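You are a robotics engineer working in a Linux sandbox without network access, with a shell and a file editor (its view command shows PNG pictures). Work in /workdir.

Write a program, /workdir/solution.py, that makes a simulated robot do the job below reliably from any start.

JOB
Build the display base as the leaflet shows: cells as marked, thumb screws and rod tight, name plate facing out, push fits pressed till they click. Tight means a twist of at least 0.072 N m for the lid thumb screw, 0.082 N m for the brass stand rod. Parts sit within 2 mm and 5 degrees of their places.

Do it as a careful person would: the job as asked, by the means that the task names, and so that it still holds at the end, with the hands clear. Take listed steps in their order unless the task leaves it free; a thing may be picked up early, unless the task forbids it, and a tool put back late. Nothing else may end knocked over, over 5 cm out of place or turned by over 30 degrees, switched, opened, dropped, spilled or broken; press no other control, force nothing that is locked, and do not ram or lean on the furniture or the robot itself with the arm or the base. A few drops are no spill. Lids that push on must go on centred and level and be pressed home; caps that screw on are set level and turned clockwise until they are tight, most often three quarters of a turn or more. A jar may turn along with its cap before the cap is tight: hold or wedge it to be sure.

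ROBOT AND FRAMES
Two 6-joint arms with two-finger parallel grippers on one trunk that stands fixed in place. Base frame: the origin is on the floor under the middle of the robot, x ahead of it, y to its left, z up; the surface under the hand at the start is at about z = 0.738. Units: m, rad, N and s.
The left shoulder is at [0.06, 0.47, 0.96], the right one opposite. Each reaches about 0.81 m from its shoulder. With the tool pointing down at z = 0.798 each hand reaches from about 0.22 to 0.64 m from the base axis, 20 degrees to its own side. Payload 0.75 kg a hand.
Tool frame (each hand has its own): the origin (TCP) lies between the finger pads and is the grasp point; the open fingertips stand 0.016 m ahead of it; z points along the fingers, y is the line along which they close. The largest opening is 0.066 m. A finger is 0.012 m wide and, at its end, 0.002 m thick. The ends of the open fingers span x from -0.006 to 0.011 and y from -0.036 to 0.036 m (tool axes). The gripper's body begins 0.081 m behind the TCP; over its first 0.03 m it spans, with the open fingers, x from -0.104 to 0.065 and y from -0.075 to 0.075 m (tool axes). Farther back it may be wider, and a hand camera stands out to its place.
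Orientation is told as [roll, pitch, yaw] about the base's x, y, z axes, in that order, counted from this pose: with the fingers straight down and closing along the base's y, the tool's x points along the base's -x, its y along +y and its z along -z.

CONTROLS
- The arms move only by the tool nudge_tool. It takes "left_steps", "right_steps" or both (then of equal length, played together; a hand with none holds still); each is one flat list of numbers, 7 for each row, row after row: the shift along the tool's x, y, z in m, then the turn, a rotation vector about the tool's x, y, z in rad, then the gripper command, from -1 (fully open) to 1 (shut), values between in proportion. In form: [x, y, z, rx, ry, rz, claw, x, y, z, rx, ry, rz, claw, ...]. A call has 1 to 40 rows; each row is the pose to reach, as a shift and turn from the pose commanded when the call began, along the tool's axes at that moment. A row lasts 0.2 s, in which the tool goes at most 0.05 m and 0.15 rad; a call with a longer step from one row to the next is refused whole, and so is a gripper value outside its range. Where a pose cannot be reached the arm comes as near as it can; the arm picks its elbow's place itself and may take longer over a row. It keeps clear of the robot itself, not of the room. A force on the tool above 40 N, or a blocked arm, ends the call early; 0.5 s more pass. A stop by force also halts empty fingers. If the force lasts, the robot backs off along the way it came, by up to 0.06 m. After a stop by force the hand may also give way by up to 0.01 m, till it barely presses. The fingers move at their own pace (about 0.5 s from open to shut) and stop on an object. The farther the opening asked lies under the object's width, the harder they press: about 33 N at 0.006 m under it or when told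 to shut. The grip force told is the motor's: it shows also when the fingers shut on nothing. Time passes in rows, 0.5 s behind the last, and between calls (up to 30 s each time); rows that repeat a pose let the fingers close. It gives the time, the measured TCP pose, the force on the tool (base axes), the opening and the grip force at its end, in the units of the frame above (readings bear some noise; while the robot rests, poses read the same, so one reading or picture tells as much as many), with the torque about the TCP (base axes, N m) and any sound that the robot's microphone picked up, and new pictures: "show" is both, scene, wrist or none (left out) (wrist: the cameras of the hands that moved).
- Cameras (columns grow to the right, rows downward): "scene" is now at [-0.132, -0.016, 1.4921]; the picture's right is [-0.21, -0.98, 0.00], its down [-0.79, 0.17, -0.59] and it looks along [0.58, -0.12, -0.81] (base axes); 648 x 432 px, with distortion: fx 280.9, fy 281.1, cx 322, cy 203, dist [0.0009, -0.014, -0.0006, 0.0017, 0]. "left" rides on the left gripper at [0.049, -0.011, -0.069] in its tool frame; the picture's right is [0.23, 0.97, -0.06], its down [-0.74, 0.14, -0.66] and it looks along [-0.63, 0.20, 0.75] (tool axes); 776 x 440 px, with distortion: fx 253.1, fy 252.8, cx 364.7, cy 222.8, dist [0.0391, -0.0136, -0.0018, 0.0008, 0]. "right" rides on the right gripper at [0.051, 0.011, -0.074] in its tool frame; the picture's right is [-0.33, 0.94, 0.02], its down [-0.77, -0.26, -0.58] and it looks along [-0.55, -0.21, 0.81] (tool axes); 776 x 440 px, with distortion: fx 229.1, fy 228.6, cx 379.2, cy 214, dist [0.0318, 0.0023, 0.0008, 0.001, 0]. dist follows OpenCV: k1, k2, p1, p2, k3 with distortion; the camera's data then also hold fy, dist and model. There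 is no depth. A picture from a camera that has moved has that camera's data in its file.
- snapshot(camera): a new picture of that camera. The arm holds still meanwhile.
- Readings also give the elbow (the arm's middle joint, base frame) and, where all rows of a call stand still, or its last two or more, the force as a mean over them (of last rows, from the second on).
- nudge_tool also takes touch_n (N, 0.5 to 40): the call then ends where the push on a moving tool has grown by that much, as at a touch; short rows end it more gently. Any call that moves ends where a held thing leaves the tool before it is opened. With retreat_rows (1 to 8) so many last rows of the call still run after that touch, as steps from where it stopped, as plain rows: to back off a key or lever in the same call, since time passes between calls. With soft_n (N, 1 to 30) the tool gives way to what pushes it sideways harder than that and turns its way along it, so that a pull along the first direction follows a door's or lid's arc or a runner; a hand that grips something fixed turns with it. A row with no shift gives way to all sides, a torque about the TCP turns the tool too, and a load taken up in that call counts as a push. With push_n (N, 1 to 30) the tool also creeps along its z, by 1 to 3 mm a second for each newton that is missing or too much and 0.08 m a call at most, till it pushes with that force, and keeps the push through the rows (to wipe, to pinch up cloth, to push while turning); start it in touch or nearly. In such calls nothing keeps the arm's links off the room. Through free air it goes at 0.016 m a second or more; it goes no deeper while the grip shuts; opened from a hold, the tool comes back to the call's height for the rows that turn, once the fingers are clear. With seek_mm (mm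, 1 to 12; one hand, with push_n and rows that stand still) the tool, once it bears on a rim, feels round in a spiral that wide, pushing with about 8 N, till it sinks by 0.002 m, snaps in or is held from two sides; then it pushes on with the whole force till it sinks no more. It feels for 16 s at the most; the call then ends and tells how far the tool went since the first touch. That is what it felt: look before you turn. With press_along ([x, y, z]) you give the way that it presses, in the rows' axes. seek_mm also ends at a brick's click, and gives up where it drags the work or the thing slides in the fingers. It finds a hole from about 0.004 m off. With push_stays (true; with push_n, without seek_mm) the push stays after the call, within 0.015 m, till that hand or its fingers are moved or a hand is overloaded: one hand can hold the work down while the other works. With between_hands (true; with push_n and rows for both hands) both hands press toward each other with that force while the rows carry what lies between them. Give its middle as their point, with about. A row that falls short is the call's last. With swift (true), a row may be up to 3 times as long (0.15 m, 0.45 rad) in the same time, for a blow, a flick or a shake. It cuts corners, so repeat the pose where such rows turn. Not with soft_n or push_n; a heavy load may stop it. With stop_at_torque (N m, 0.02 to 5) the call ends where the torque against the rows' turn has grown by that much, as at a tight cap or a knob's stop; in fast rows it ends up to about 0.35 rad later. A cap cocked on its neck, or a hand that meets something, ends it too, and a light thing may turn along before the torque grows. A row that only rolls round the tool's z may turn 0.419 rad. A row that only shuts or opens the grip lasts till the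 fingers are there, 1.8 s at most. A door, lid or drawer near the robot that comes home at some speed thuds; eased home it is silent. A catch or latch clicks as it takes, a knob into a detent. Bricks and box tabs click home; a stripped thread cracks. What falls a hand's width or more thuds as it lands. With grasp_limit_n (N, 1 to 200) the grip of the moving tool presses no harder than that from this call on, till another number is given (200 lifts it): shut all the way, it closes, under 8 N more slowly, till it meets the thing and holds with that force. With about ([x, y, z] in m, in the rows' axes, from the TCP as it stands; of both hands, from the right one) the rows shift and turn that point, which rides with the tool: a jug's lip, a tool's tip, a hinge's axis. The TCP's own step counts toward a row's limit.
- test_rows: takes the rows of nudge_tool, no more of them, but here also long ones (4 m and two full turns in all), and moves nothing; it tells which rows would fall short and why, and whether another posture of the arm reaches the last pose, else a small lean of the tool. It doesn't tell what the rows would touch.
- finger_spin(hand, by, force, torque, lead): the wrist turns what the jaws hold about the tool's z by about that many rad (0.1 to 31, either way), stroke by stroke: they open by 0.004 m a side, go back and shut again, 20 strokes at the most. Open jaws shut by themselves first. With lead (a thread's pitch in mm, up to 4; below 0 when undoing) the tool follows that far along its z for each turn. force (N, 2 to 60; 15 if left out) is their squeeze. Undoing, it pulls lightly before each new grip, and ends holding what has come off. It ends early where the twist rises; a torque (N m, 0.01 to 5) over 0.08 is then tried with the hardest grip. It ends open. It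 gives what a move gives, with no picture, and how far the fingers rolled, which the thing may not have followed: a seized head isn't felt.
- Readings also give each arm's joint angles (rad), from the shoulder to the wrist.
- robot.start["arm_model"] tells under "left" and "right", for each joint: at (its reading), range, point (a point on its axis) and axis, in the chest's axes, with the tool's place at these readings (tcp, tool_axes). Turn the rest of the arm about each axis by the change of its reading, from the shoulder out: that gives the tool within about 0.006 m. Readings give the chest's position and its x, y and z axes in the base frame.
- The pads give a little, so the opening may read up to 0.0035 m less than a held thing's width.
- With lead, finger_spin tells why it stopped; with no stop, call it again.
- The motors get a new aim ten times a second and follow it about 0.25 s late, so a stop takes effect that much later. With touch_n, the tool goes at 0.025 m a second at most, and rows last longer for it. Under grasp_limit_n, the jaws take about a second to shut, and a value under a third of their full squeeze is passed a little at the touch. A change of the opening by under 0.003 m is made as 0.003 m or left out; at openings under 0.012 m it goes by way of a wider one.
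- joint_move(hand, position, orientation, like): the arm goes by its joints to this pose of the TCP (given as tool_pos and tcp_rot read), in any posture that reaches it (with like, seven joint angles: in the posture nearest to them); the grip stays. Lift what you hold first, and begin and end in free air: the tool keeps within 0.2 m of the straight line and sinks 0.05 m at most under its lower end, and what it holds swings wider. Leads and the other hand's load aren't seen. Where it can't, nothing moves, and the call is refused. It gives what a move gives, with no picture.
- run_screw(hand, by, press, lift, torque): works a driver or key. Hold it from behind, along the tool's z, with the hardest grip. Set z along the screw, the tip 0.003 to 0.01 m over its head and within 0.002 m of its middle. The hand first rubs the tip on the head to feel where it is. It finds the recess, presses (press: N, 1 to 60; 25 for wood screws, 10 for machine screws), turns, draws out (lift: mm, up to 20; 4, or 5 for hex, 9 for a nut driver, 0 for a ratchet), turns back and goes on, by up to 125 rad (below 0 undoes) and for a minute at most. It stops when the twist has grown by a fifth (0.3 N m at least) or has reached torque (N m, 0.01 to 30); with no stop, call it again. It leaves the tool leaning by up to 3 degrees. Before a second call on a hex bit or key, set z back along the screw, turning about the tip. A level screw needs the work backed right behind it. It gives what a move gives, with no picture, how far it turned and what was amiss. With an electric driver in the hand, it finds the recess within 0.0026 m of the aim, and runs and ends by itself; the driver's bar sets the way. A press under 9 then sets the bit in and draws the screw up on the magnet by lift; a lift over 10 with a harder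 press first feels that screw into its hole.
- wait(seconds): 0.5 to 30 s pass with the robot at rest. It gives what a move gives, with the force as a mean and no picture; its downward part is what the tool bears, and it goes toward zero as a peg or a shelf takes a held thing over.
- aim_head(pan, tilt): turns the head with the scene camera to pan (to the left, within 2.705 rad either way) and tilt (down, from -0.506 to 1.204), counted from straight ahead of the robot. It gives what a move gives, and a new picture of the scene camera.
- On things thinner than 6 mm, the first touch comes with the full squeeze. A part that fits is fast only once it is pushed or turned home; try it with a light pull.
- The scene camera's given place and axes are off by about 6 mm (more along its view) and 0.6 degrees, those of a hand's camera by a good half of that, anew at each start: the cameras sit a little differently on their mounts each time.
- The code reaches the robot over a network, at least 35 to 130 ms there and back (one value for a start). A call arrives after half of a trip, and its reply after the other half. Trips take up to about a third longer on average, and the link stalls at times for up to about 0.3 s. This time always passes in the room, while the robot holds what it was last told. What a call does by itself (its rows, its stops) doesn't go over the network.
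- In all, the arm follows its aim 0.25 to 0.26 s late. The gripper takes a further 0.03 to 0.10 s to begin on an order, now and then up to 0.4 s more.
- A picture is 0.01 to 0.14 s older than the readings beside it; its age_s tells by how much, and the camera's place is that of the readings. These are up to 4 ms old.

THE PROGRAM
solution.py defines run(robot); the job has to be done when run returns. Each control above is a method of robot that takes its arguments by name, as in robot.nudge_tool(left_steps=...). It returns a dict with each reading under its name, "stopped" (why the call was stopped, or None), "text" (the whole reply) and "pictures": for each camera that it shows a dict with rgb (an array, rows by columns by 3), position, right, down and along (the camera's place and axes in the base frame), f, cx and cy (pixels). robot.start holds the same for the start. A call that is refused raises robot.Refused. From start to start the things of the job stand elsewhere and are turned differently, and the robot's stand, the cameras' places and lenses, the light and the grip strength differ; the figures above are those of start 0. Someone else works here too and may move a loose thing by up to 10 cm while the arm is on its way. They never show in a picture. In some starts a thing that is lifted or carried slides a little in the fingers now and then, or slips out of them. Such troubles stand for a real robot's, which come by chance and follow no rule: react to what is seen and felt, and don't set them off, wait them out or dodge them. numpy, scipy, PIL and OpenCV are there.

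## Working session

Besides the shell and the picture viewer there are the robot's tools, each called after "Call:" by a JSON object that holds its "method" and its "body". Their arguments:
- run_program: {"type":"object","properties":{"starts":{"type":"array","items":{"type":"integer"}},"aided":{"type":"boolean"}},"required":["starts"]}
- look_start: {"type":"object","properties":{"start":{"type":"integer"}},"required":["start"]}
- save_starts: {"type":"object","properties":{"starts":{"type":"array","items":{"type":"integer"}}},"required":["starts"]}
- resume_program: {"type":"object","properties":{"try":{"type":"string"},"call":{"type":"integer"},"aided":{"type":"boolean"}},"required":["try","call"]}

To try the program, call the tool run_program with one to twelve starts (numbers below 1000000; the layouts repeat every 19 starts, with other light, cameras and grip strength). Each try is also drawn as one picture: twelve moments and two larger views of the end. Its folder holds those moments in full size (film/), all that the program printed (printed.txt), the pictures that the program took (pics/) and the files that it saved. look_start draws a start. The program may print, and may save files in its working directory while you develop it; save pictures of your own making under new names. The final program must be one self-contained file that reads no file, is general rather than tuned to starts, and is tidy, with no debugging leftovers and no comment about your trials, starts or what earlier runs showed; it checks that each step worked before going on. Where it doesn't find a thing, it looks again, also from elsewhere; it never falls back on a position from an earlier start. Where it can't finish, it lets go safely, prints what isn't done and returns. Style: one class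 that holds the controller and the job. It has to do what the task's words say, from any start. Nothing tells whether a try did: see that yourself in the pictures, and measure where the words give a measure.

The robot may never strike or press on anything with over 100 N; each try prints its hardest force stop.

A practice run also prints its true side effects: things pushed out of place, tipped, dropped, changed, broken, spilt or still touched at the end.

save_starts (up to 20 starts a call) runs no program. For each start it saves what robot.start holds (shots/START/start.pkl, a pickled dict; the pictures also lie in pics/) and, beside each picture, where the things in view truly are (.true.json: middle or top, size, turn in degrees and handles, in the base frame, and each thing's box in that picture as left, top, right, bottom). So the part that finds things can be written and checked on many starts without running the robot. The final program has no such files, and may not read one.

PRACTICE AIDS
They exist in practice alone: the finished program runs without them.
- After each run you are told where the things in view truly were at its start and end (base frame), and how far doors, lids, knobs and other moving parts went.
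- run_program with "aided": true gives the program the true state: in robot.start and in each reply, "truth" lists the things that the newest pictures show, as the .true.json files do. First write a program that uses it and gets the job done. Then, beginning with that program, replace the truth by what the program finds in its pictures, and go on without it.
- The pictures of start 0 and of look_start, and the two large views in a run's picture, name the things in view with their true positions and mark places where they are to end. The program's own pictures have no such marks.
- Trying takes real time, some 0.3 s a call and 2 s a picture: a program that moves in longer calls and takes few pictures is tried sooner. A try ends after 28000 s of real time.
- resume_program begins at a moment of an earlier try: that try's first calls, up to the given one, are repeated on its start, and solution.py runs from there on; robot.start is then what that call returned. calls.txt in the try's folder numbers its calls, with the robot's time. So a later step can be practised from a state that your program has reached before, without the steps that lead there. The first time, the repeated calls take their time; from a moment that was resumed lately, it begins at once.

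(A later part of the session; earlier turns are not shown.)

View /workdir/tmp/a.png

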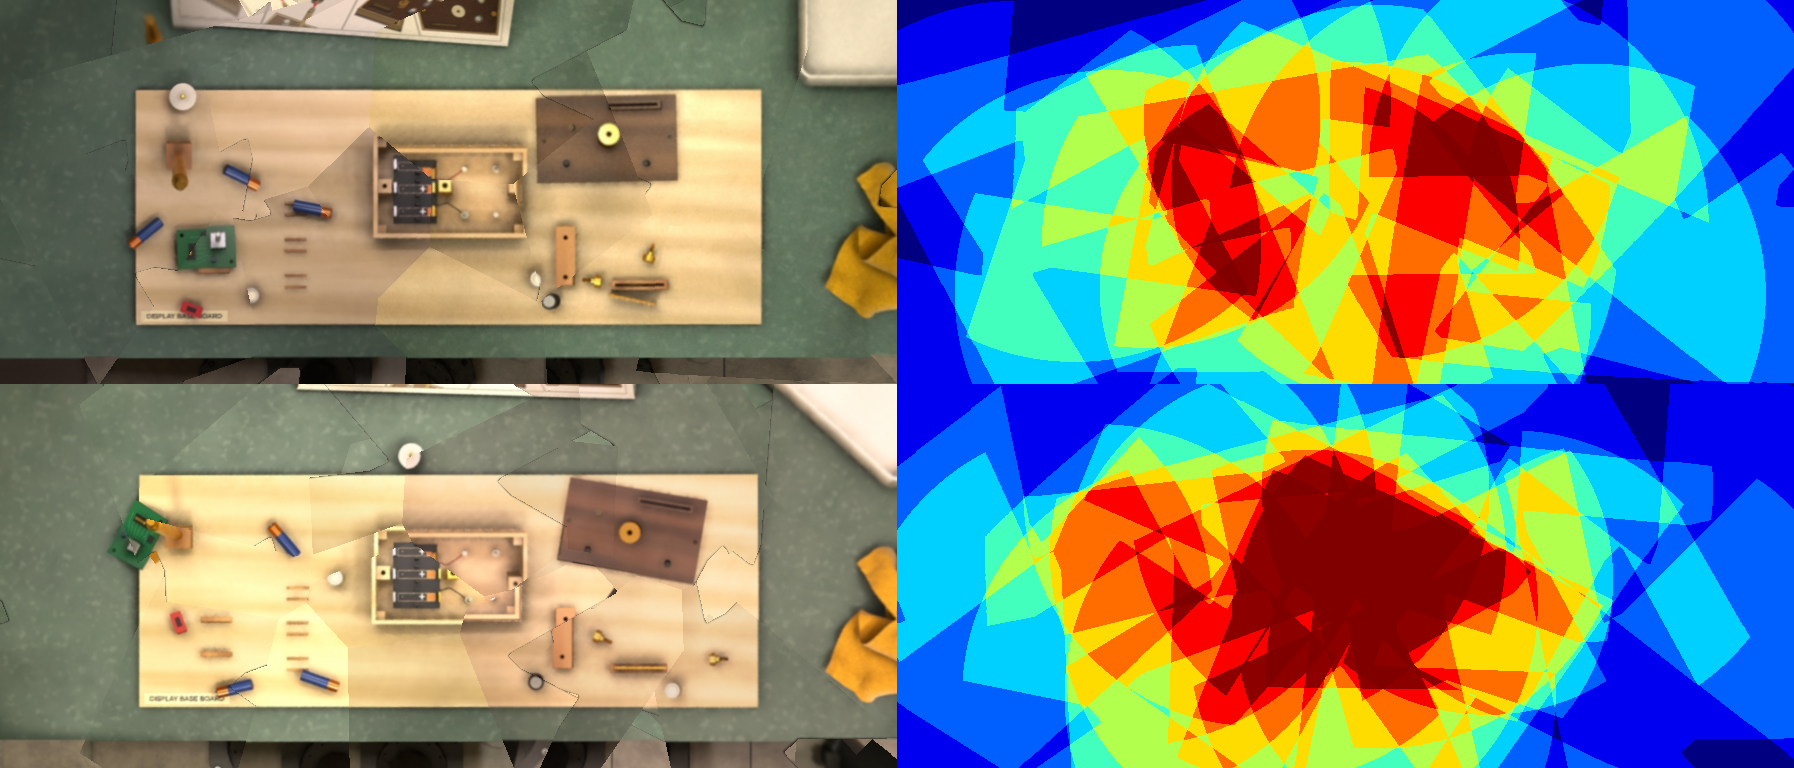

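```bash
cd /workdir && ls && wc -l src/*.py dev/*.py && cat src/a_geom.py src/b_solid.py
```

```text
dev
mont.py
pics
runs
shots
solution.py
src
start0
tmp
  153 src/a_geom.py
  165 src/b_solid.py
  134 src/c_models.py
  173 src/d_vision.py
   54 src/e_find.py
  213 src/m_motion.py
  115 src/n_look.py
  120 src/o_plan.py
   61 dev/core.py
   91 dev/data0.py
   18 dev/devrun.py
   22 dev/dv.py
   40 dev/explore.py
   33 dev/hooks.py
   36 dev/kin.py
   29 dev/mock.py
 1457 total
"""Builds the display base with two soft arms, guided by their hand cameras.

Every thing has a small solid model. Fitting its edges to a picture tells where the
hand truly is, where a loose part lies and how a held part sits in the fingers.
"""
import itertools
import math
from types import SimpleNamespace as Record

import cv2
import numpy as np
from scipy import ndimage
from scipy.spatial import ConvexHull
from scipy.spatial.transform import Rotation

MM = 0.001
DEG = math.pi / 180
UP = np.array([0.0, 0.0, 1.0])


# ---------------------------------------------------------------- poses

def rx(a):
    c, s = math.cos(a), math.sin(a)
    return np.array([[1, 0, 0], [0, c, -s], [0, s, c]])


def ry(a):
    c, s = math.cos(a), math.sin(a)
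    return np.array([[c, 0, s], [0, 1, 0], [-s, 0, c]])


def rz(a):
    c, s = math.cos(a), math.sin(a)
    return np.array([[c, -s, 0], [s, c, 0], [0, 0, 1]])


def turn(vector):
    return cv2.Rodrigues(np.array(vector, float))[0]


def turn_vector(R):
    return Rotation.from_matrix(R[:3, :3]).as_rotvec()


def norm(v):
    return np.linalg.norm(v, axis=-1)


def unit(v):
    return v / (norm(v)[..., None] + 1e-12)


def turn_onto(a, b):
    """The shortest turn that takes the unit vector a onto b."""
    axis = np.cross(a, b)
    return turn(unit(axis) * math.atan2(norm(axis), a @ b))


def wrap(angle):
    return (angle + math.pi) % (2 * math.pi) - math.pi


def pose(R=None, p=(0, 0, 0)):
    T = np.eye(4)
    T[:3, 3] = p
    if R is not None:
        T[:3, :3] = R[:3, :3]
    return T


def inv(T):
    return pose(T[:3, :3].T, -T[:3, :3].T @ T[:3, 3])


def apply(T, points):
    return np.asarray(points) @ T[:3, :3].T + T[:3, 3]


def shifted(T, shift):
    return pose(T, T[:3, 3] + shift)


def stepped(T, step):
    """T shifted, and turned about its own origin, both in the outer frame's axes."""
    return pose(turn(step[3:6]) @ T[:3, :3], T[:3, 3] + step[:3])


def step_between(A, B):
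    return np.r_[B[:3, 3] - A[:3, 3], turn_vector(B[:3, :3] @ A[:3, :3].T)]


# ---------------------------------------------------------------- arms

HANDS = ("left", "right")
POINTING_DOWN = np.diag([-1.0, 1.0, -1.0])
SHOULDER = {"left": np.array([0.06, 0.47, 0.96]), "right": np.array([0.06, -0.47, 0.96])}
UPPER_ARM = np.array([0.05955, 0.0, 0.3])
FOREARM = 0.3
WRIST_TO_TCP = 0.1998
JOINT_LOW = np.array([-3.0, -1.7, 0.42, -2.6, 0.2, -3.03])
JOINT_HIGH = np.array([3.0, 1.2, 2.9, 2.6, 2.15, 3.03])


def arm_frames(hand, q):
    """The tool's pose and the arm's Jacobian at the joint angles q."""
    waist = rz(q[0])
    upper = waist @ ry(q[1])
    fore = upper @ ry(q[2])
    rolled = fore @ rz(q[3])
    R = rolled @ ry(q[4]) @ rz(q[5])
    elbow = SHOULDER[hand] + upper @ UPPER_ARM
    wrist = elbow + FOREARM * fore[:, 2]
    tcp = wrist + WRIST_TO_TCP * R[:, 2]
    axes = np.array([UP, waist[:, 1], waist[:, 1], fore[:, 2], rolled[:, 1], R[:, 2]])
    points = np.array([SHOULDER[hand], SHOULDER[hand], elbow, wrist, wrist, wrist])
    return pose(R, tcp), np.c_[np.cross(axes, tcp - points), axes].T


def forward(hand, q):
    return arm_frames(hand, q)[0]


def joints_for(hand, T):
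    """The joint angles (elbow up) for a pose of the tool, or None beyond the arm's length."""
    x, y, z = T[:3, 3] - WRIST_TO_TCP * T[:3, 2] - SHOULDER[hand]
    upper, kink = math.hypot(*UPPER_ARM), math.atan2(UPPER_ARM[0], UPPER_ARM[2])
    cosine = (x * x + y * y + z * z - upper ** 2 - FOREARM ** 2) / (2 * upper * FOREARM)
    if abs(cosine) >= 1:
        return None
    bend, waist = math.acos(cosine), math.atan2(y, x)
    lean = math.atan2(math.hypot(x, y), z) - math.atan2(FOREARM * math.sin(bend), upper + FOREARM * cosine)
    W = (rz(waist) @ ry(lean + bend)).T @ T[:3, :3]
    return np.array([waist, lean - kink, bend + kink, math.atan2(W[1, 2], W[0, 2]),
                     math.acos(min(1.0, W[2, 2])), math.atan2(W[2, 1], -W[2, 0])])


def weight_torques(q):
    """About what the arm's own weight asks of each joint (N m)."""
    fore = q[1] + q[2]
    along, across = math.cos(q[4]), math.sin(q[4])
    hand = 0.47 * (math.sin(fore) * along + math.cos(fore) * math.cos(q[3]) * across)
    elbow = 3.73 * math.sin(fore) + hand
    return np.array([0, 6.14 * math.sin(q[1]) + 1.05 * math.cos(q[1]) + elbow, elbow,
                     -0.47 * math.sin(fore) * math.sin(q[3]) * across,
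                     0.47 * (math.sin(fore) * math.cos(q[3]) * along + math.cos(fore) * across), 0])


def read_pose(reply, hand):
    roll, pitch, yaw = reply[hand + "_tcp_rot"]
    return pose(rz(yaw) @ ry(pitch) @ rx(roll) @ POINTING_DOWN, reply[hand + "_tool_pos"])


# ---------------------------------------------------------------- solid models

# Rough colours, by which the sides of an edge are told apart; None for what mirrors its surroundings.
COLOURS = {
    "unknown": None, "chrome": None, "steel": None,
    "mat": (215, 185, 135), "pine": (200, 165, 120), "beech": (175, 120, 75), "walnut": (90, 62, 44),
    "table": (85, 108, 85), "black": (35, 33, 32), "finger": (28, 27, 25), "holder": (52, 50, 50),
    "brass": (175, 125, 35), "copper": (190, 100, 45), "blue": (42, 58, 115), "green": (30, 100, 52),
    "red": (165, 40, 40), "white": (225, 215, 195), "grey": (190, 180, 165),
}
STUFF = {name: number for number, name in enumerate(COLOURS)}
TINTS = np.log([colour or (1, 1, 1) for colour in COLOURS.values()])
CUBE_FACES = ((0, 1, 3, 2), (4, 5, 7, 6), (0, 1, 5, 4), (2, 3, 7, 6), (0, 2, 6, 4), (1, 3, 7, 5))
CUBE_EDGES = [(a, a | bit) for a in range(8) for bit in (1, 2, 4) if not a & bit]


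def block(stuff, xs, ys, zs, sharp=True):
    """A cuboid between the given bounds (mm). Only sharp shapes lend their edges to a fit."""
    return Record(stuff=stuff, sharp=sharp, drum=None,
                  corners=np.array(list(itertools.product(sorted(xs), sorted(ys), sorted(zs))), float))


def drum(stuff, x, y, radius, zs, sharp=True):
    """An upright cylinder (mm)."""
    shape = block(stuff, span(x, 2 * radius), span(y, 2 * radius), zs, sharp)
    shape.drum = (x, y, radius, *zs)
    return shape


def span(middle, size):
    return middle - size / 2, middle + size / 2


def paint(z, layer=1):
    """The bounds of a mark on a face at the height z."""
    return z, z + 0.02 * layer


def wire_frame(shape):
    """Points along the edges of a shape (mm), a few mm apart."""
    if shape.drum:
        x, y, radius, low, high = shape.drum
        angle = np.linspace(0, 2 * math.pi, int(2 * radius) + 3, endpoint=False)
        return np.concatenate([np.c_[x + radius * np.cos(angle), y + radius * np.sin(angle), np.full(len(angle), z)]
                               for z in np.linspace(low, high, int((high - low) / 5) + 2)])
    return np.concatenate([np.linspace(a, b, int(norm(a - b) / 3) + 2 if norm(a - b) < 250 else 2)
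                           for a, b in shape.corners[np.array(CUBE_EDGES)]])


def solid(shapes, scale):
    """Turns shapes into arrays (m) for casting rays, drawing edges and measuring gaps."""
    shapes = sorted(shapes, key=lambda shape: shape.drum is not None)
    corners = np.array([shape.corners for shape in shapes]) * scale * MM
    middles = corners.mean(1)
    blocks = sum(shape.drum is None for shape in shapes)
    quads = corners[:blocks][:, np.array(CUBE_FACES)]
    normals = unit(np.cross(quads[:, :, 2] - quads[:, :, 0], quads[:, :, 3] - quads[:, :, 1]) * 1e6)
    normals *= np.sign(((quads.mean(2) - middles[:blocks, None]) * normals).sum(-1))[..., None]
    sharp = np.array([shape.sharp for shape in shapes])
    owners = np.flatnonzero(sharp[:blocks])
    lines = corners[owners][:, np.array(CUBE_EDGES)].reshape(-1, 2, 3)
    owners = np.repeat(owners, len(CUBE_EDGES))
    flat = np.ptp(corners[:, :, 2], axis=1) < 0.2 * MM
    drawn = ~flat[owners] | (lines[:, :, 2].min(1) > middles[owners, 2])
    frame = np.concatenate([wire_frame(shape) for shape, mark in zip(shapes, flat) if not mark]) * scale * MM
    return Record(stuff=np.array([STUFF[shape.stuff] for shape in shapes]), sharp=sharp, flat=flat, blocks=blocks,
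                  frame=frame, low=corners.min((0, 1)), high=corners.max((0, 1)),
                  corners=corners, middles=middles, radii=norm(corners - middles[:, None]).max(1),
                  normals=normals, offsets=(quads.mean(2) * normals).sum(-1), lines=lines[drawn], owners=owners[drawn],
                  drums=np.array([shape.drum for shape in shapes[blocks:]]).reshape(-1, 5) * scale * MM)


def distances(model, points):
    """About how far points (in the model's frame) lie outside of it."""
    depth = (points @ model.normals.reshape(-1, 3).T).reshape(len(points), model.blocks, 6) - model.offsets
    x, y, radius, low, high = model.drums.T
    round_ones = np.maximum(np.hypot(points[:, :1] - x, points[:, 1:2] - y) - radius,
                            np.maximum(low - points[:, 2:], points[:, 2:] - high))
    return np.c_[depth.max(2), round_ones].min(1)


def gap_between(movers, things, limit):
    """The least distance, up to limit, between two lists of (model, pose) pairs."""
    gap = limit
    for (mover, A), (model, B) in itertools.product(movers, things):
        T = inv(B) @ A
        tips = apply(T, mover.frame if len(mover.drums) else mover.corners.reshape(-1, 3))
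        if (tips.min(0) > model.high + gap).any() or (tips.max(0) < model.low - gap).any():
            continue
        for body, points in ((model, tips), (mover, apply(inv(T), model.frame))):
            points = points[((points > body.low - gap) & (points < body.high + gap)).all(1)]
            gap = distances(body, points).min(initial=gap)
    return gap


def cast_one(model, origin, rays):
    """Where rays from one point enter the shapes of a model: ray, distance, shape and face of each hit."""
    to_middle = model.middles - origin
    along = rays @ to_middle.T
    ray, shape = np.nonzero(((to_middle ** 2).sum(1) - along ** 2 < model.radii ** 2) & (along > -model.radii))
    enter, leave, face = np.zeros(len(ray)), np.zeros(len(ray)), np.zeros(len(ray), int)
    boxy = shape < model.blocks
    if boxy.any():
        slope = np.einsum("nfk,nk->nf", model.normals[shape[boxy]], rays[ray[boxy]]) + 1e-15
        reach = (model.offsets - model.normals @ origin)[shape[boxy]] / slope
        entering = np.where(slope < 0, reach, -np.inf)
        enter[boxy], face[boxy] = entering.max(1), entering.argmax(1)
        leave[boxy] = np.where(slope > 0, reach, np.inf).min(1)
    if not boxy.all():
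        drums, d = model.drums[shape[~boxy] - model.blocks], rays[ray[~boxy]] + 1e-15
        off = origin[:2] - drums[:, :2]
        a, b = (d[:, :2] ** 2).sum(1), (d[:, :2] * off).sum(1)
        square = b * b - a * ((off ** 2).sum(1) - drums[:, 2] ** 2)
        root = np.sign(square) * np.sqrt(abs(square))
        ends = (drums[:, 3:] - origin[2]) / d[:, 2:]
        enter[~boxy] = np.maximum((-b - root) / a, ends.min(1))
        leave[~boxy] = np.minimum((-b + root) / a, ends.max(1))
        face[~boxy] = np.where((-b - root) / a > ends.min(1), 6, 4 + ends.argmin(1))
    hit = (enter < leave) & (enter > 0)
    return ray[hit], enter[hit], shape[hit], face[hit]


def cast(things, origin, rays):
    """The nearest hit of each ray among (model, pose) pairs: distance, stuff, face, thing and shape."""
    depth = np.full(len(rays), 9.0)
    (stuff, face), (thing, piece) = np.zeros((2, len(rays)), int), np.full((2, len(rays)), -1)
    for number, (model, T) in enumerate(things):
        ray, far, shape, side = cast_one(model, apply(inv(T), origin), rays @ T[:3, :3])
        order = np.argsort(-far)
        order = order[far[order] < depth[ray[order]]]
        ray, shape = ray[order], shape[order]
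        depth[ray], stuff[ray], face[ray], thing[ray], piece[ray] = far[order], model.stuff[shape], side[order], number, shape
    return depth, stuff, face, thing, piece


def outline(model, eye, pitch):
    """Points on a model's edges as seen from eye, about pitch (rad) apart, with their tangents and shapes."""
    lines, owners = [model.lines], [model.owners]
    points, tangents, shapes = [], [], []
    for shape, (x, y, radius, low, high) in enumerate(model.drums, model.blocks):
        if not model.sharp[shape]:
            continue
        count = int(np.clip(2 * math.pi * radius / (pitch * norm(model.middles[shape] - eye)), 6, 80))
        angle = np.arange(count) * 2 * math.pi / count
        out = np.c_[np.cos(angle), np.sin(angle), np.zeros(count)]
        for z in (high,) if model.flat[shape] else (low, high):
            points.append(radius * out + (x, y, z))
            tangents.append(out[:, [1, 0, 2]] * (-1, 1, 0))
            shapes.append(np.full(count, shape))
        away = math.hypot(eye[0] - x, eye[1] - y)
        if away > radius and not model.flat[shape]:
            for side in (-1, 1):
                a = math.atan2(eye[1] - y, eye[0] - x) + side * math.acos(radius / away)
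                lines.append([[(x + radius * math.cos(a), y + radius * math.sin(a), z) for z in (low, high)]])
                owners.append([shape])
    lines, owners = np.concatenate(lines), np.concatenate(owners)
    ways = lines[:, 1] - lines[:, 0]
    seen = norm(unit(lines[:, 1] - eye) - unit(lines[:, 0] - eye))
    counts = np.minimum(np.round(seen / pitch), 60).astype(int)
    line = np.repeat(np.arange(len(lines)), counts)
    part = (np.arange(len(line)) - (np.cumsum(counts) - counts)[line] + 0.5) / counts[line]
    points.append(lines[line, 0] + part[:, None] * ways[line])
    return np.concatenate(points), np.concatenate(tangents + [unit(ways)[line]]), np.concatenate(shapes + [owners[line]])
```

```bash
cd /workdir && cat src/c_models.py src/d_vision.py
```

```text
# ---------------------------------------------------------------- the kit, in mm before its scale
# The kit's frame: origin under the box's middle, x to the right, y away from the robot, z up.

BAYS = (-28, 0, 28)
TABLE_LEVEL = -9
RACK_HOLES = ((150, -106.3), (150, -58.1))
ROD_STAND = (-345.1, 48.8)


def finger_shapes(side):
    """One finger in the tool's axes, with the inner edge of its tip at y = 0."""
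    cuts = [(15.2, -0.9, 8.5, 0, 2), (-40.8, -22.3, 21.2, 5.6, 22), (-54, -27, 30, 7, 27), (-86, -21, 25, 10, 27)]
    shapes = []
    for front, back in zip(cuts, cuts[1:]):
        shape = block("finger", (0, 1), (0, 1), (0, 1), sharp=not shapes)
        shape.corners = np.array([(cut[1 + i], side * cut[3 + j], cut[0])
                                  for i in (0, 1) for j in (0, 1) for cut in (back, front)], float)
        shapes.append(shape)
    return shapes


FINGERS = {side: solid(finger_shapes(side), 1) for side in (-1, 1)}
HAND_BODY = solid([block("finger", (-24, 24), (-75, 75), (-100, -73)), block("finger", (38, 70), (-40, 40), (-100, -64)),
                   block("finger", (-104, 45), (-30, 30), (-140, -92)), block("finger", (-35, 35), (-35, 35), (-230, -100))], 1)
TIP = np.array([3.8, 0, 16.2]) * MM


def fingers_at(T, width):
    return [(model, T @ pose(p=(0, side * width / 2, 0))) for side, model in FINGERS.items()]


def hand_at(T, width):
    """All of a hand that can touch; the pads stand a millimetre beyond the fingers that are seen."""
    return fingers_at(T @ pose(p=MM * UP), width) + [(HAND_BODY, T)]


def box_shapes():
    shapes = [block("pine", (-95, 95), (-60, 60), (0, 8), sharp=False),
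              block("brass", (-7, 7), (-7, 7), (8, 29)), drum("black", 0, 0, 3, paint(29)),
              block("holder", (-71, -13), (-42, 42), (8, 12))]
    for k in (-1, 1):
        shapes += [block("pine", (-95, 95), (55 * k, 60 * k), (0, 34)),
                   block("pine", (90 * k, 95 * k), (-55, 55), (0, 34)),
                   block("pine", (74 * k, 90 * k), (-8, 8), (8, 29)), drum("black", 82 * k, 0, 2.45, paint(29)),
                   block("pine", (80 * k, 90 * k), (45, 55), (8, 29)),
                   block("pine", (80 * k, 90 * k), (-55, -45), (8, 29)),
                   drum("white", 41 - 19 * k, 32 * k, 3, (8, 14)),
                   drum("grey", 41 + 19 * k, 32 * k, 4.5, (8, 14)),
                   drum("grey", 41 + 19 * k, 32 * k, 2, (14, 20), sharp=False)]
    for y in BAYS:
        shapes += [block("unknown", (-16.2, -13.2), span(y, 12), (12, 20.7)),
                   block("unknown", (-70.8, -67.8), span(y, 12), (12, 20.7)),
                   block("holder", (-45, -39), span(y - 8.7, 2.4), (12, 17), sharp=False),
                   block("holder", (-45, -39), span(y + 8.7, 2.4), (12, 17), sharp=False)]
    return shapes


def mat_shapes():
    shapes = [block("mat", (-400, 400), (-170, 130), (TABLE_LEVEL, 0)),
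              block("table", (-600, 600), (-220, 400), (-60, TABLE_LEVEL), sharp=False),
              block("beech", (138, 162), (-120.3, -44.1), (0, 14)),
              block("beech", (209, 281), (-126, -114), (0, 8.3)), block("black", (213.4, 276.6), (-122, -118), paint(8.3)),
              block("beech", span(ROD_STAND[0], 30), span(ROD_STAND[1], 30), (0, 26.7))]
    shapes += [drum("black", x, y, 2.65, paint(14)) for x, y in RACK_HOLES]
    shapes += [block("beech", (-210, -181.3), span(y + k * 7.2, 3.8), (0, 2.4)) for y in (-23.3, -69.2, -115) for k in (-1, 1)]
    shapes += [block("beech", (-320.4, -280.6), span(y, 6), (0, 8)) for y in (-102, -48.3)]
    return shapes


PART_SHAPES = {
    "cell": [drum("blue", 0, 0, 7, (-24.7, 9.8)), drum("copper", 0, 0, 7, (9.8, 23.8)),
             drum("steel", 0, 0, 2.5, (23.8, 25), sharp=False)],
    "board": [block("green", (-26, 26), (-38, 38), (0, 2)),
              drum("unknown", -19, -32, 2.3, paint(2)), drum("unknown", 19, 32, 2.1, paint(2)),
              block("steel", (-3.9, 13.9), (-24.9, -7.1), (2, 12)), drum("steel", 5, -16, 2.6, (12, 32)),
              block("black", (-15, 9), (12, 24), (2, 3.3)), block("brass", (-10, 4), (17, 19), (3.3, 8.9)),
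              block("black", (14, 22), (-2, 8), (2, 3.4)), drum("black", -17, -10, 2.9, (2, 8.6))],
    "flasher": [block("red", (-13, 13), (-7, 7), (0, 9.9)), block("black", (-6, 6), (-3, 3), (9.9, 10.6))],
    "lid": [block("walnut", (-89.6, 89.6), (-54.6, 54.6), (0, 5)),
            drum("brass", 0, 0, 12.9, (5, 17.9)), drum("black", 0, 0, 3.1, paint(17.9)),
            drum("black", -52, 32, 3.6, (5, 13)), drum("black", 52, 32, 3.6, (5, 13)),
            drum("unknown", -82, 0, 2.5, paint(5)), drum("unknown", 82, 0, 2.5, paint(5)),
            drum("unknown", 46, -16, 4, paint(5)),
            block("walnut", (-72, -2), (-45, -35), (5, 13)), block("black", (-68.4, -5.6), (-41.8, -38.2), paint(13))],
    "screw": [drum("brass", 0, 0, 2.3, (0, 12)), drum("brass", 0, 0, 4.6, (12, 16.2)), drum("brass", 0, 0, 7.9, (16.2, 24))],
    "lamp": [drum("chrome", 0, 0, 9, (0, 17)), drum("white", 0, 0, 6.9, paint(17)),
             drum("white", 0, 0, 4.5, (17, 20), sharp=False)],
    "cap": [drum("black", 0, 0, 10, (0, 14)), drum("grey", 0, 0, 7.1, (14, 15.2))],
    "plate": [block("brass", (-31, 31), (-1.5, 1.5), (0, 24))],
    "rod": [drum("brass", 0, 0, 2.5, (0, 24.6)), drum("brass", 0, 0, 5.9, (24.6, 124.5)),
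            drum("brass", 0, 0, 3.6, (124.5, 133.6))],
    "mount": [drum("grey", 0, 0, 10.3, (0, 16)), drum("grey", 0, 0, 16, (16, 19)), drum("brass", 0, 0, 2.9, (19, 26.5))],
}
COUNTS = {**dict.fromkeys(PART_SHAPES, 1), "cell": 3, "screw": 2, "lamp": 2}
# In how many turns about its z axis a part looks and fits the same.
ROUND = 24
SYMMETRY = {**dict.fromkeys(PART_SHAPES, ROUND), "board": 1, "flasher": 2, "lid": 1, "plate": 1}
# Where a part is gripped: the point, the closing directions about z (degrees), its width, how far the tips pass it.
GRIPS = {
    "cell": [((0, 0, z), (0,), 14, (4.5, 3)) for z in (-11, 11, 0)],
    "board": [((5, -16, 7), (0, 90, 180, 270), 17.8, (3.5, 2, 0.5))],
    "flasher": [((0, 0, 5), (0,), 14, (3.5, 2, 0.5)), ((0, 0, 5), (90,), 26, (3.5, 2, 0.5))],
    "lid": [((0, 0, 11.5), range(0, 360, 15), 25.8, (5, 3, 1.5))],
    "screw": [((0, 0, 20), (0,), 15.8, (5, 3.5))],
    "lamp": [((0, 0, 10), (0,), 18, (6, 3.5))],
    "cap": [((0, 0, 8), (0,), 20, (5, 3))],
    "plate": [((x, 0, 18), (0, 180), 3, (6.5, 4)) for x in (0, -14, 14)],
    "rod": [((0, 0, 110), (0,), 11.8, (9, 3.5))],
    "mount": [((0, 0, 17.5), (0,), 32, (6, 3.5))],
}
# The leaflet's steps: the part, what it goes on, its place there and how far above that it first touches.
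STEPS = [*(("cell", "box", pose(ry(math.pi / 2), (-42, y, 19)), 9) for y in BAYS),
         ("board", "box", pose(p=(41, 0, 14)), 6),
         ("flasher", "board", pose(p=(-3, 18, 3.3)), 6),
         ("lid", "box", pose(p=(0, 0, 29)), 17),
         *(("screw", "box", pose(p=(x, 0, 22)), 12) for x in (82, -82)),
         *(("lamp", "lid", pose(p=(x, 32, 5)), 8) for x in (-52, 52)),
         ("cap", "board", pose(p=(5, -16, 22)), 10),
         ("plate", "lid", pose(p=(-37, -40, 5)), 8),
         ("rod", "lid", pose(p=(0, 0, -6.7)), 25),
         ("mount", "rod", pose(p=(0, 0, 124.5)), 9)]


def rest_poses(kind, scale, turns):
    """The ways in which a part can lie on a level top, with its middle over the origin."""
    corners = np.concatenate([shape.corners for shape in PART_SHAPES[kind]]) * scale * MM
    middle, radius = (corners.max(0) + corners.min(0)) / 2, corners[:, 0].max()
    yaws = [pose(rz(2 * math.pi * k / turns)) for k in range(turns)]
    if SYMMETRY[kind] < ROUND:
        return yaws[:turns // SYMMETRY[kind]]
    lying = [yaw @ pose(ry(math.pi / 2), (-middle[2], 0, radius)) for yaw in yaws]
    return lying if kind in ("cell", "screw", "rod") else [np.eye(4), *lying]


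# ---------------------------------------------------------------- fitting models to pictures

def make_view(picture):
    """A picture freed of its distortion, with its lens, the camera's pose and the things that cover part of it."""
    K = np.array([[picture["f"], 0, picture["cx"]], [0, picture.get("fy", picture["f"]), picture["cy"]], [0, 0, 1]])
    rgb = np.asarray(picture["rgb"], np.float32)
    rows, columns = rgb.shape[:2]
    u, v = cv2.initUndistortRectifyMap(K, np.array(picture.get("dist", np.zeros(5)), float), None, K,
                                       (columns, rows), cv2.CV_32FC1)
    valid = (u > 2) & (u < columns - 3) & (v > 2) & (v < rows - 3)
    valid[[0, 1, -2, -1]] = valid[:, [0, 1, -2, -1]] = False
    axes = Rotation.from_matrix(np.c_[picture["right"], picture["down"], picture["along"]]).as_matrix()
    rgb = cv2.GaussianBlur(cv2.remap(rgb, u, v, cv2.INTER_LINEAR, borderMode=cv2.BORDER_REPLICATE), (0, 0), 0.6)
    return Record(rgb=rgb, log=np.log(rgb + 12), valid=valid, f=np.diag(K)[:2], centre=K[:2, 2],
                  pose=pose(axes, picture["position"]), cover=[])


def project(view, points):
    seen = apply(inv(view.pose), points)
    return seen[..., :2] / np.maximum(seen[..., 2:], 1e-4) * view.f + view.centre


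def rays_through(view, pixels):
    flat = (np.asarray(pixels, float) - view.centre) / view.f
    return unit(np.concatenate([flat, np.ones_like(flat[..., :1])], -1)) @ view.pose[:3, :3].T


def at_pixels(image, pixels):
    rows, columns = image.shape[:2]
    index = (np.clip(pixels[..., 1] + 0.5, 0, rows - 1).astype(np.int32) * columns
             + np.clip(pixels[..., 0] + 0.5, 0, columns - 1).astype(np.int32))
    return image.reshape(rows * columns, *image.shape[2:]).take(index, axis=0)


def between_pixels(image, pixels):
    return cv2.remap(image, pixels.astype(np.float32), None, cv2.INTER_LINEAR, borderMode=cv2.BORDER_REPLICATE)


def subset(record, chosen):
    return Record(**{name: value[chosen] for name, value in vars(record).items()})


def visible_edges(view, things, others=(), spacing=5.0):
    """Points on those edges of the things that the camera should see, with the change of colour across each."""
    eye, pixel = view.pose[:3, 3], 1 / view.f[0]
    parts = []
    for number, (model, T) in enumerate(things):
        points, tangents, shapes = outline(model, apply(inv(T), eye), spacing * pixel)
        parts.append((apply(T, points), tangents @ T[:3, :3].T, shapes, np.full(len(shapes), number)))
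    e = Record(**dict(zip(("point", "tangent", "shape", "thing"), map(np.concatenate, zip(*parts)))))
    e.pixel = project(view, e.point)
    e = subset(e, at_pixels(view.valid, e.pixel))
    ray, far = unit(e.point - eye), norm(e.point - eye)
    side = unit(np.cross(e.tangent, ray))
    along = unit(project(view, e.point + 1e-5 * e.tangent) - e.pixel)
    e.normal = along[:, ::-1] * (1, -1)
    gain = ((project(view, e.point + side * (far * pixel)[:, None]) - e.pixel) * e.normal).sum(1)
    offsets = np.array([-1.8, -0.25, 0.25, 1.8])[:, None, None] * side * (pixel / (gain + 1e-9))[:, None]
    hits = cast([*things, *others, *view.cover], eye, unit(ray + offsets).reshape(-1, 3))
    depth, stuff, face, thing, shape = (a.reshape(4, -1) for a in hits)
    slack = 0.3 * MM + 1.5 * far * pixel
    own = (thing == e.thing) & ((abs(depth - far) < slack) | (shape == e.shape))
    free = depth > far - np.array([8, 1, 1, 8])[:, None] * slack
    differs = (stuff[1] != stuff[2]) | (face[1] != face[2]) | (abs(depth[1] - depth[2]) > 3 * MM + 2 * slack)
    shown = own[1:3].any(0) & free[1:3].any(0) & (free | own).all(0) & differs
    e.alone = (stuff[0] == stuff[1]) & (stuff[2] == stuff[3]) & (face[0] == face[1]) & (face[2] == face[3])
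    e.stuff = stuff[1:3].T
    change = TINTS[stuff[2]] - TINTS[stuff[1]]
    known = TINTS[stuff[1:3]].any(-1).all(0) & (norm(change) > 0.7)
    e.change = unit(change) * known[:, None]
    masked = (stuff[1] == stuff[2]) & (stuff[0] != stuff[3])
    thin = (stuff[1] != stuff[2]) & (stuff[0] == stuff[3])
    return subset(e, shown & ~masked & ~thin)


def edge_strength(difference, change):
    """How much (0 to 1) steps in log colour look like the edges expected; change is zero where any step will do."""
    signed = np.einsum("...k,...k->...", difference, change)
    square = np.where(change.any(-1), np.maximum(signed, 0) ** 2 * 0.25,
                      np.einsum("...k,...k->...", difference, difference))
    return square / (square + np.float32(0.012))


def pixel_flow(view, points, pivot):
    """How the pixels of points move with a shift and a turn about pivot: n by 2 by 6."""
    seen = apply(inv(view.pose), points)
    axes = view.pose[:3, :3].T
    shift = (axes[:2] - (seen[:, :2] / seen[:, 2:])[..., None] * axes[2]) * (view.f / seen[:, 2:])[..., None]
    return np.concatenate([shift, np.cross((points - pivot)[:, None], shift)], -1)


def rough_step(view, edges, flow):
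    """Searches the whole range of doubt (flow: pixels for each standard deviation) for the best overlay."""
    random = np.random.default_rng(0)
    chosen = random.permutation(len(flow))[:160]
    e, flow = subset(edges, chosen), flow[chosen]
    across = np.einsum("nk,nkp->np", e.normal, flow)
    power, axes = np.linalg.eigh(across.T @ across / len(across))
    pixels = np.sqrt(np.maximum(power, 1e-9))
    change = e.change.astype(np.float32)
    guesses = random.normal(size=(1200, len(power))) * 1.2
    guesses[0] = 0
    for width, keep in ((max(3.0, pixels.max() / 2.5), 40), (max(2.5, pixels.max() / 4), 25), (2.0, 12), (1.5, 1)):
        spots = (e.pixel + (guesses @ flow.reshape(-1, len(power)).T).reshape(len(guesses), -1, 2)).astype(np.float32)
        arm = (width * e.normal).astype(np.float32)
        steps = (at_pixels(view.log, spots + arm) - at_pixels(view.log, spots - arm)) * np.float32(width ** -0.7)
        score = edge_strength(steps, change).mean(1) - 0.003 * (guesses ** 2).sum(1)
        best = guesses[np.argsort(-score)[:keep]]
        jitter = (random.normal(size=(500, len(power))) * np.minimum(0.5 * width / pixels, 0.7)) @ axes.T
        guesses = np.r_[best, best[random.integers(keep, size=500)] + jitter * random.uniform(0.2, 1, (500, 1))]
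    return best[0]


def edge_candidates(view, edges, reach):
    """The three best edges within reach (pixels) across each edge point: their offsets and strengths."""
    ticks = np.arange(-reach - 2, reach + 3)
    line = edges.pixel[:, None] + ticks[:, None] * edges.normal[:, None]
    along = (edges.normal[:, ::-1] * (1, -1))[:, None]
    profile = sum(between_pixels(view.rgb, line + k * along) for k in (-1.3, 0, 1.3)) / 3 + 12
    slope = norm(profile[:, 2:] - profile[:, :-2])
    strength = edge_strength(np.log(profile[:, 3:-1] / profile[:, 1:-3]), edges.change[:, None])
    before, here, after = slope[:, :-2], slope[:, 1:-1], slope[:, 2:]
    strength *= (here >= before) & (here > after) & (here > 4)
    offset = ticks[2:-2] + np.clip(0.5 * (after - before) / np.maximum(2 * here - before - after, 1e-6), -0.5, 0.5)
    best = np.argsort(-strength, axis=1)[:, :3]
    return np.take_along_axis(offset, best, 1), np.take_along_axis(strength, best, 1)


def fit(views, things, others, pivot, doubt, spacing=4.0, search=True):
    """Finds the common move of the things that lays their edges on those of the pictures.

    The columns of doubt are the moves (shift, turn about pivot) of one standard deviation each; the search
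    over their whole range uses the first view. Gives the move as a pose, the share of edges met, their
    number and the covariance left.
    """
    size = doubt.shape[1]
    state, weight = np.zeros(size), np.eye(size)
    result = Record(move=np.eye(4), share=0.0, count=0, covariance=doubt @ doubt.T, surprise=0.0)
    for reach, blurs in ((0, ()), (6, (3.0, 2.2, 1.6, 1.2)), (3, (1.2, 0.9, 0.7, 0.7)))[0 if search else 1:]:
        placed = [(model, result.move @ T) for model, T in things]
        seen = [(view, visible_edges(view, placed, others, spacing)) for view in (views if reach else views[:1])]
        seen = [(view, edges, pixel_flow(view, edges.point, apply(result.move, pivot)) @ doubt)
                for view, edges in seen if len(edges.pixel) >= 6]
        if not seen:
            result.share = 0.0
            return result
        if not reach:
            state = rough_step(*seen[0])
        else:
            rows = [(np.einsum("nk,nkp->np", edges.normal, flow), edges.alone, *edge_candidates(view, edges, reach))
                    for view, edges, flow in seen]
            across, alone, offsets, strengths = map(np.concatenate, zip(*rows))
            offsets += (across @ state)[:, None]
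            for blur in blurs:
                misses = offsets - (across @ state)[:, None]
                belief = strengths * np.exp(-0.5 * (misses / blur) ** 2)
                belief *= (np.where(alone, 1, 0.3) / (belief.sum(1) + 0.25) / (1.5 * blur) ** 2)[:, None]
                weight = (across.T * belief.sum(1)) @ across + np.eye(size)
                state = state + np.linalg.solve(weight, across.T @ (belief * misses).sum(1) - state)
            met = ((abs(offsets - (across @ state)[:, None]) < 1.2) * np.minimum(2.5 * strengths, 1)).max(1)
            result.share, result.count = met.mean(), len(met)
        result.move = stepped(pose(p=pivot), doubt @ state) @ pose(p=-pivot)
    result.covariance, result.surprise = doubt @ np.linalg.inv(weight) @ doubt.T, float(norm(state))
    return result


def spread(shift, angle, axes=np.eye(3)):
    """Doubt of so many mm along and degrees about the given axes."""
    doubt = np.zeros((6, 6))
    doubt[:3, :3], doubt[3:, 3:] = axes[:3, :3] * np.multiply(shift, MM), axes[:3, :3] * np.multiply(angle, DEG)
    return doubt
```

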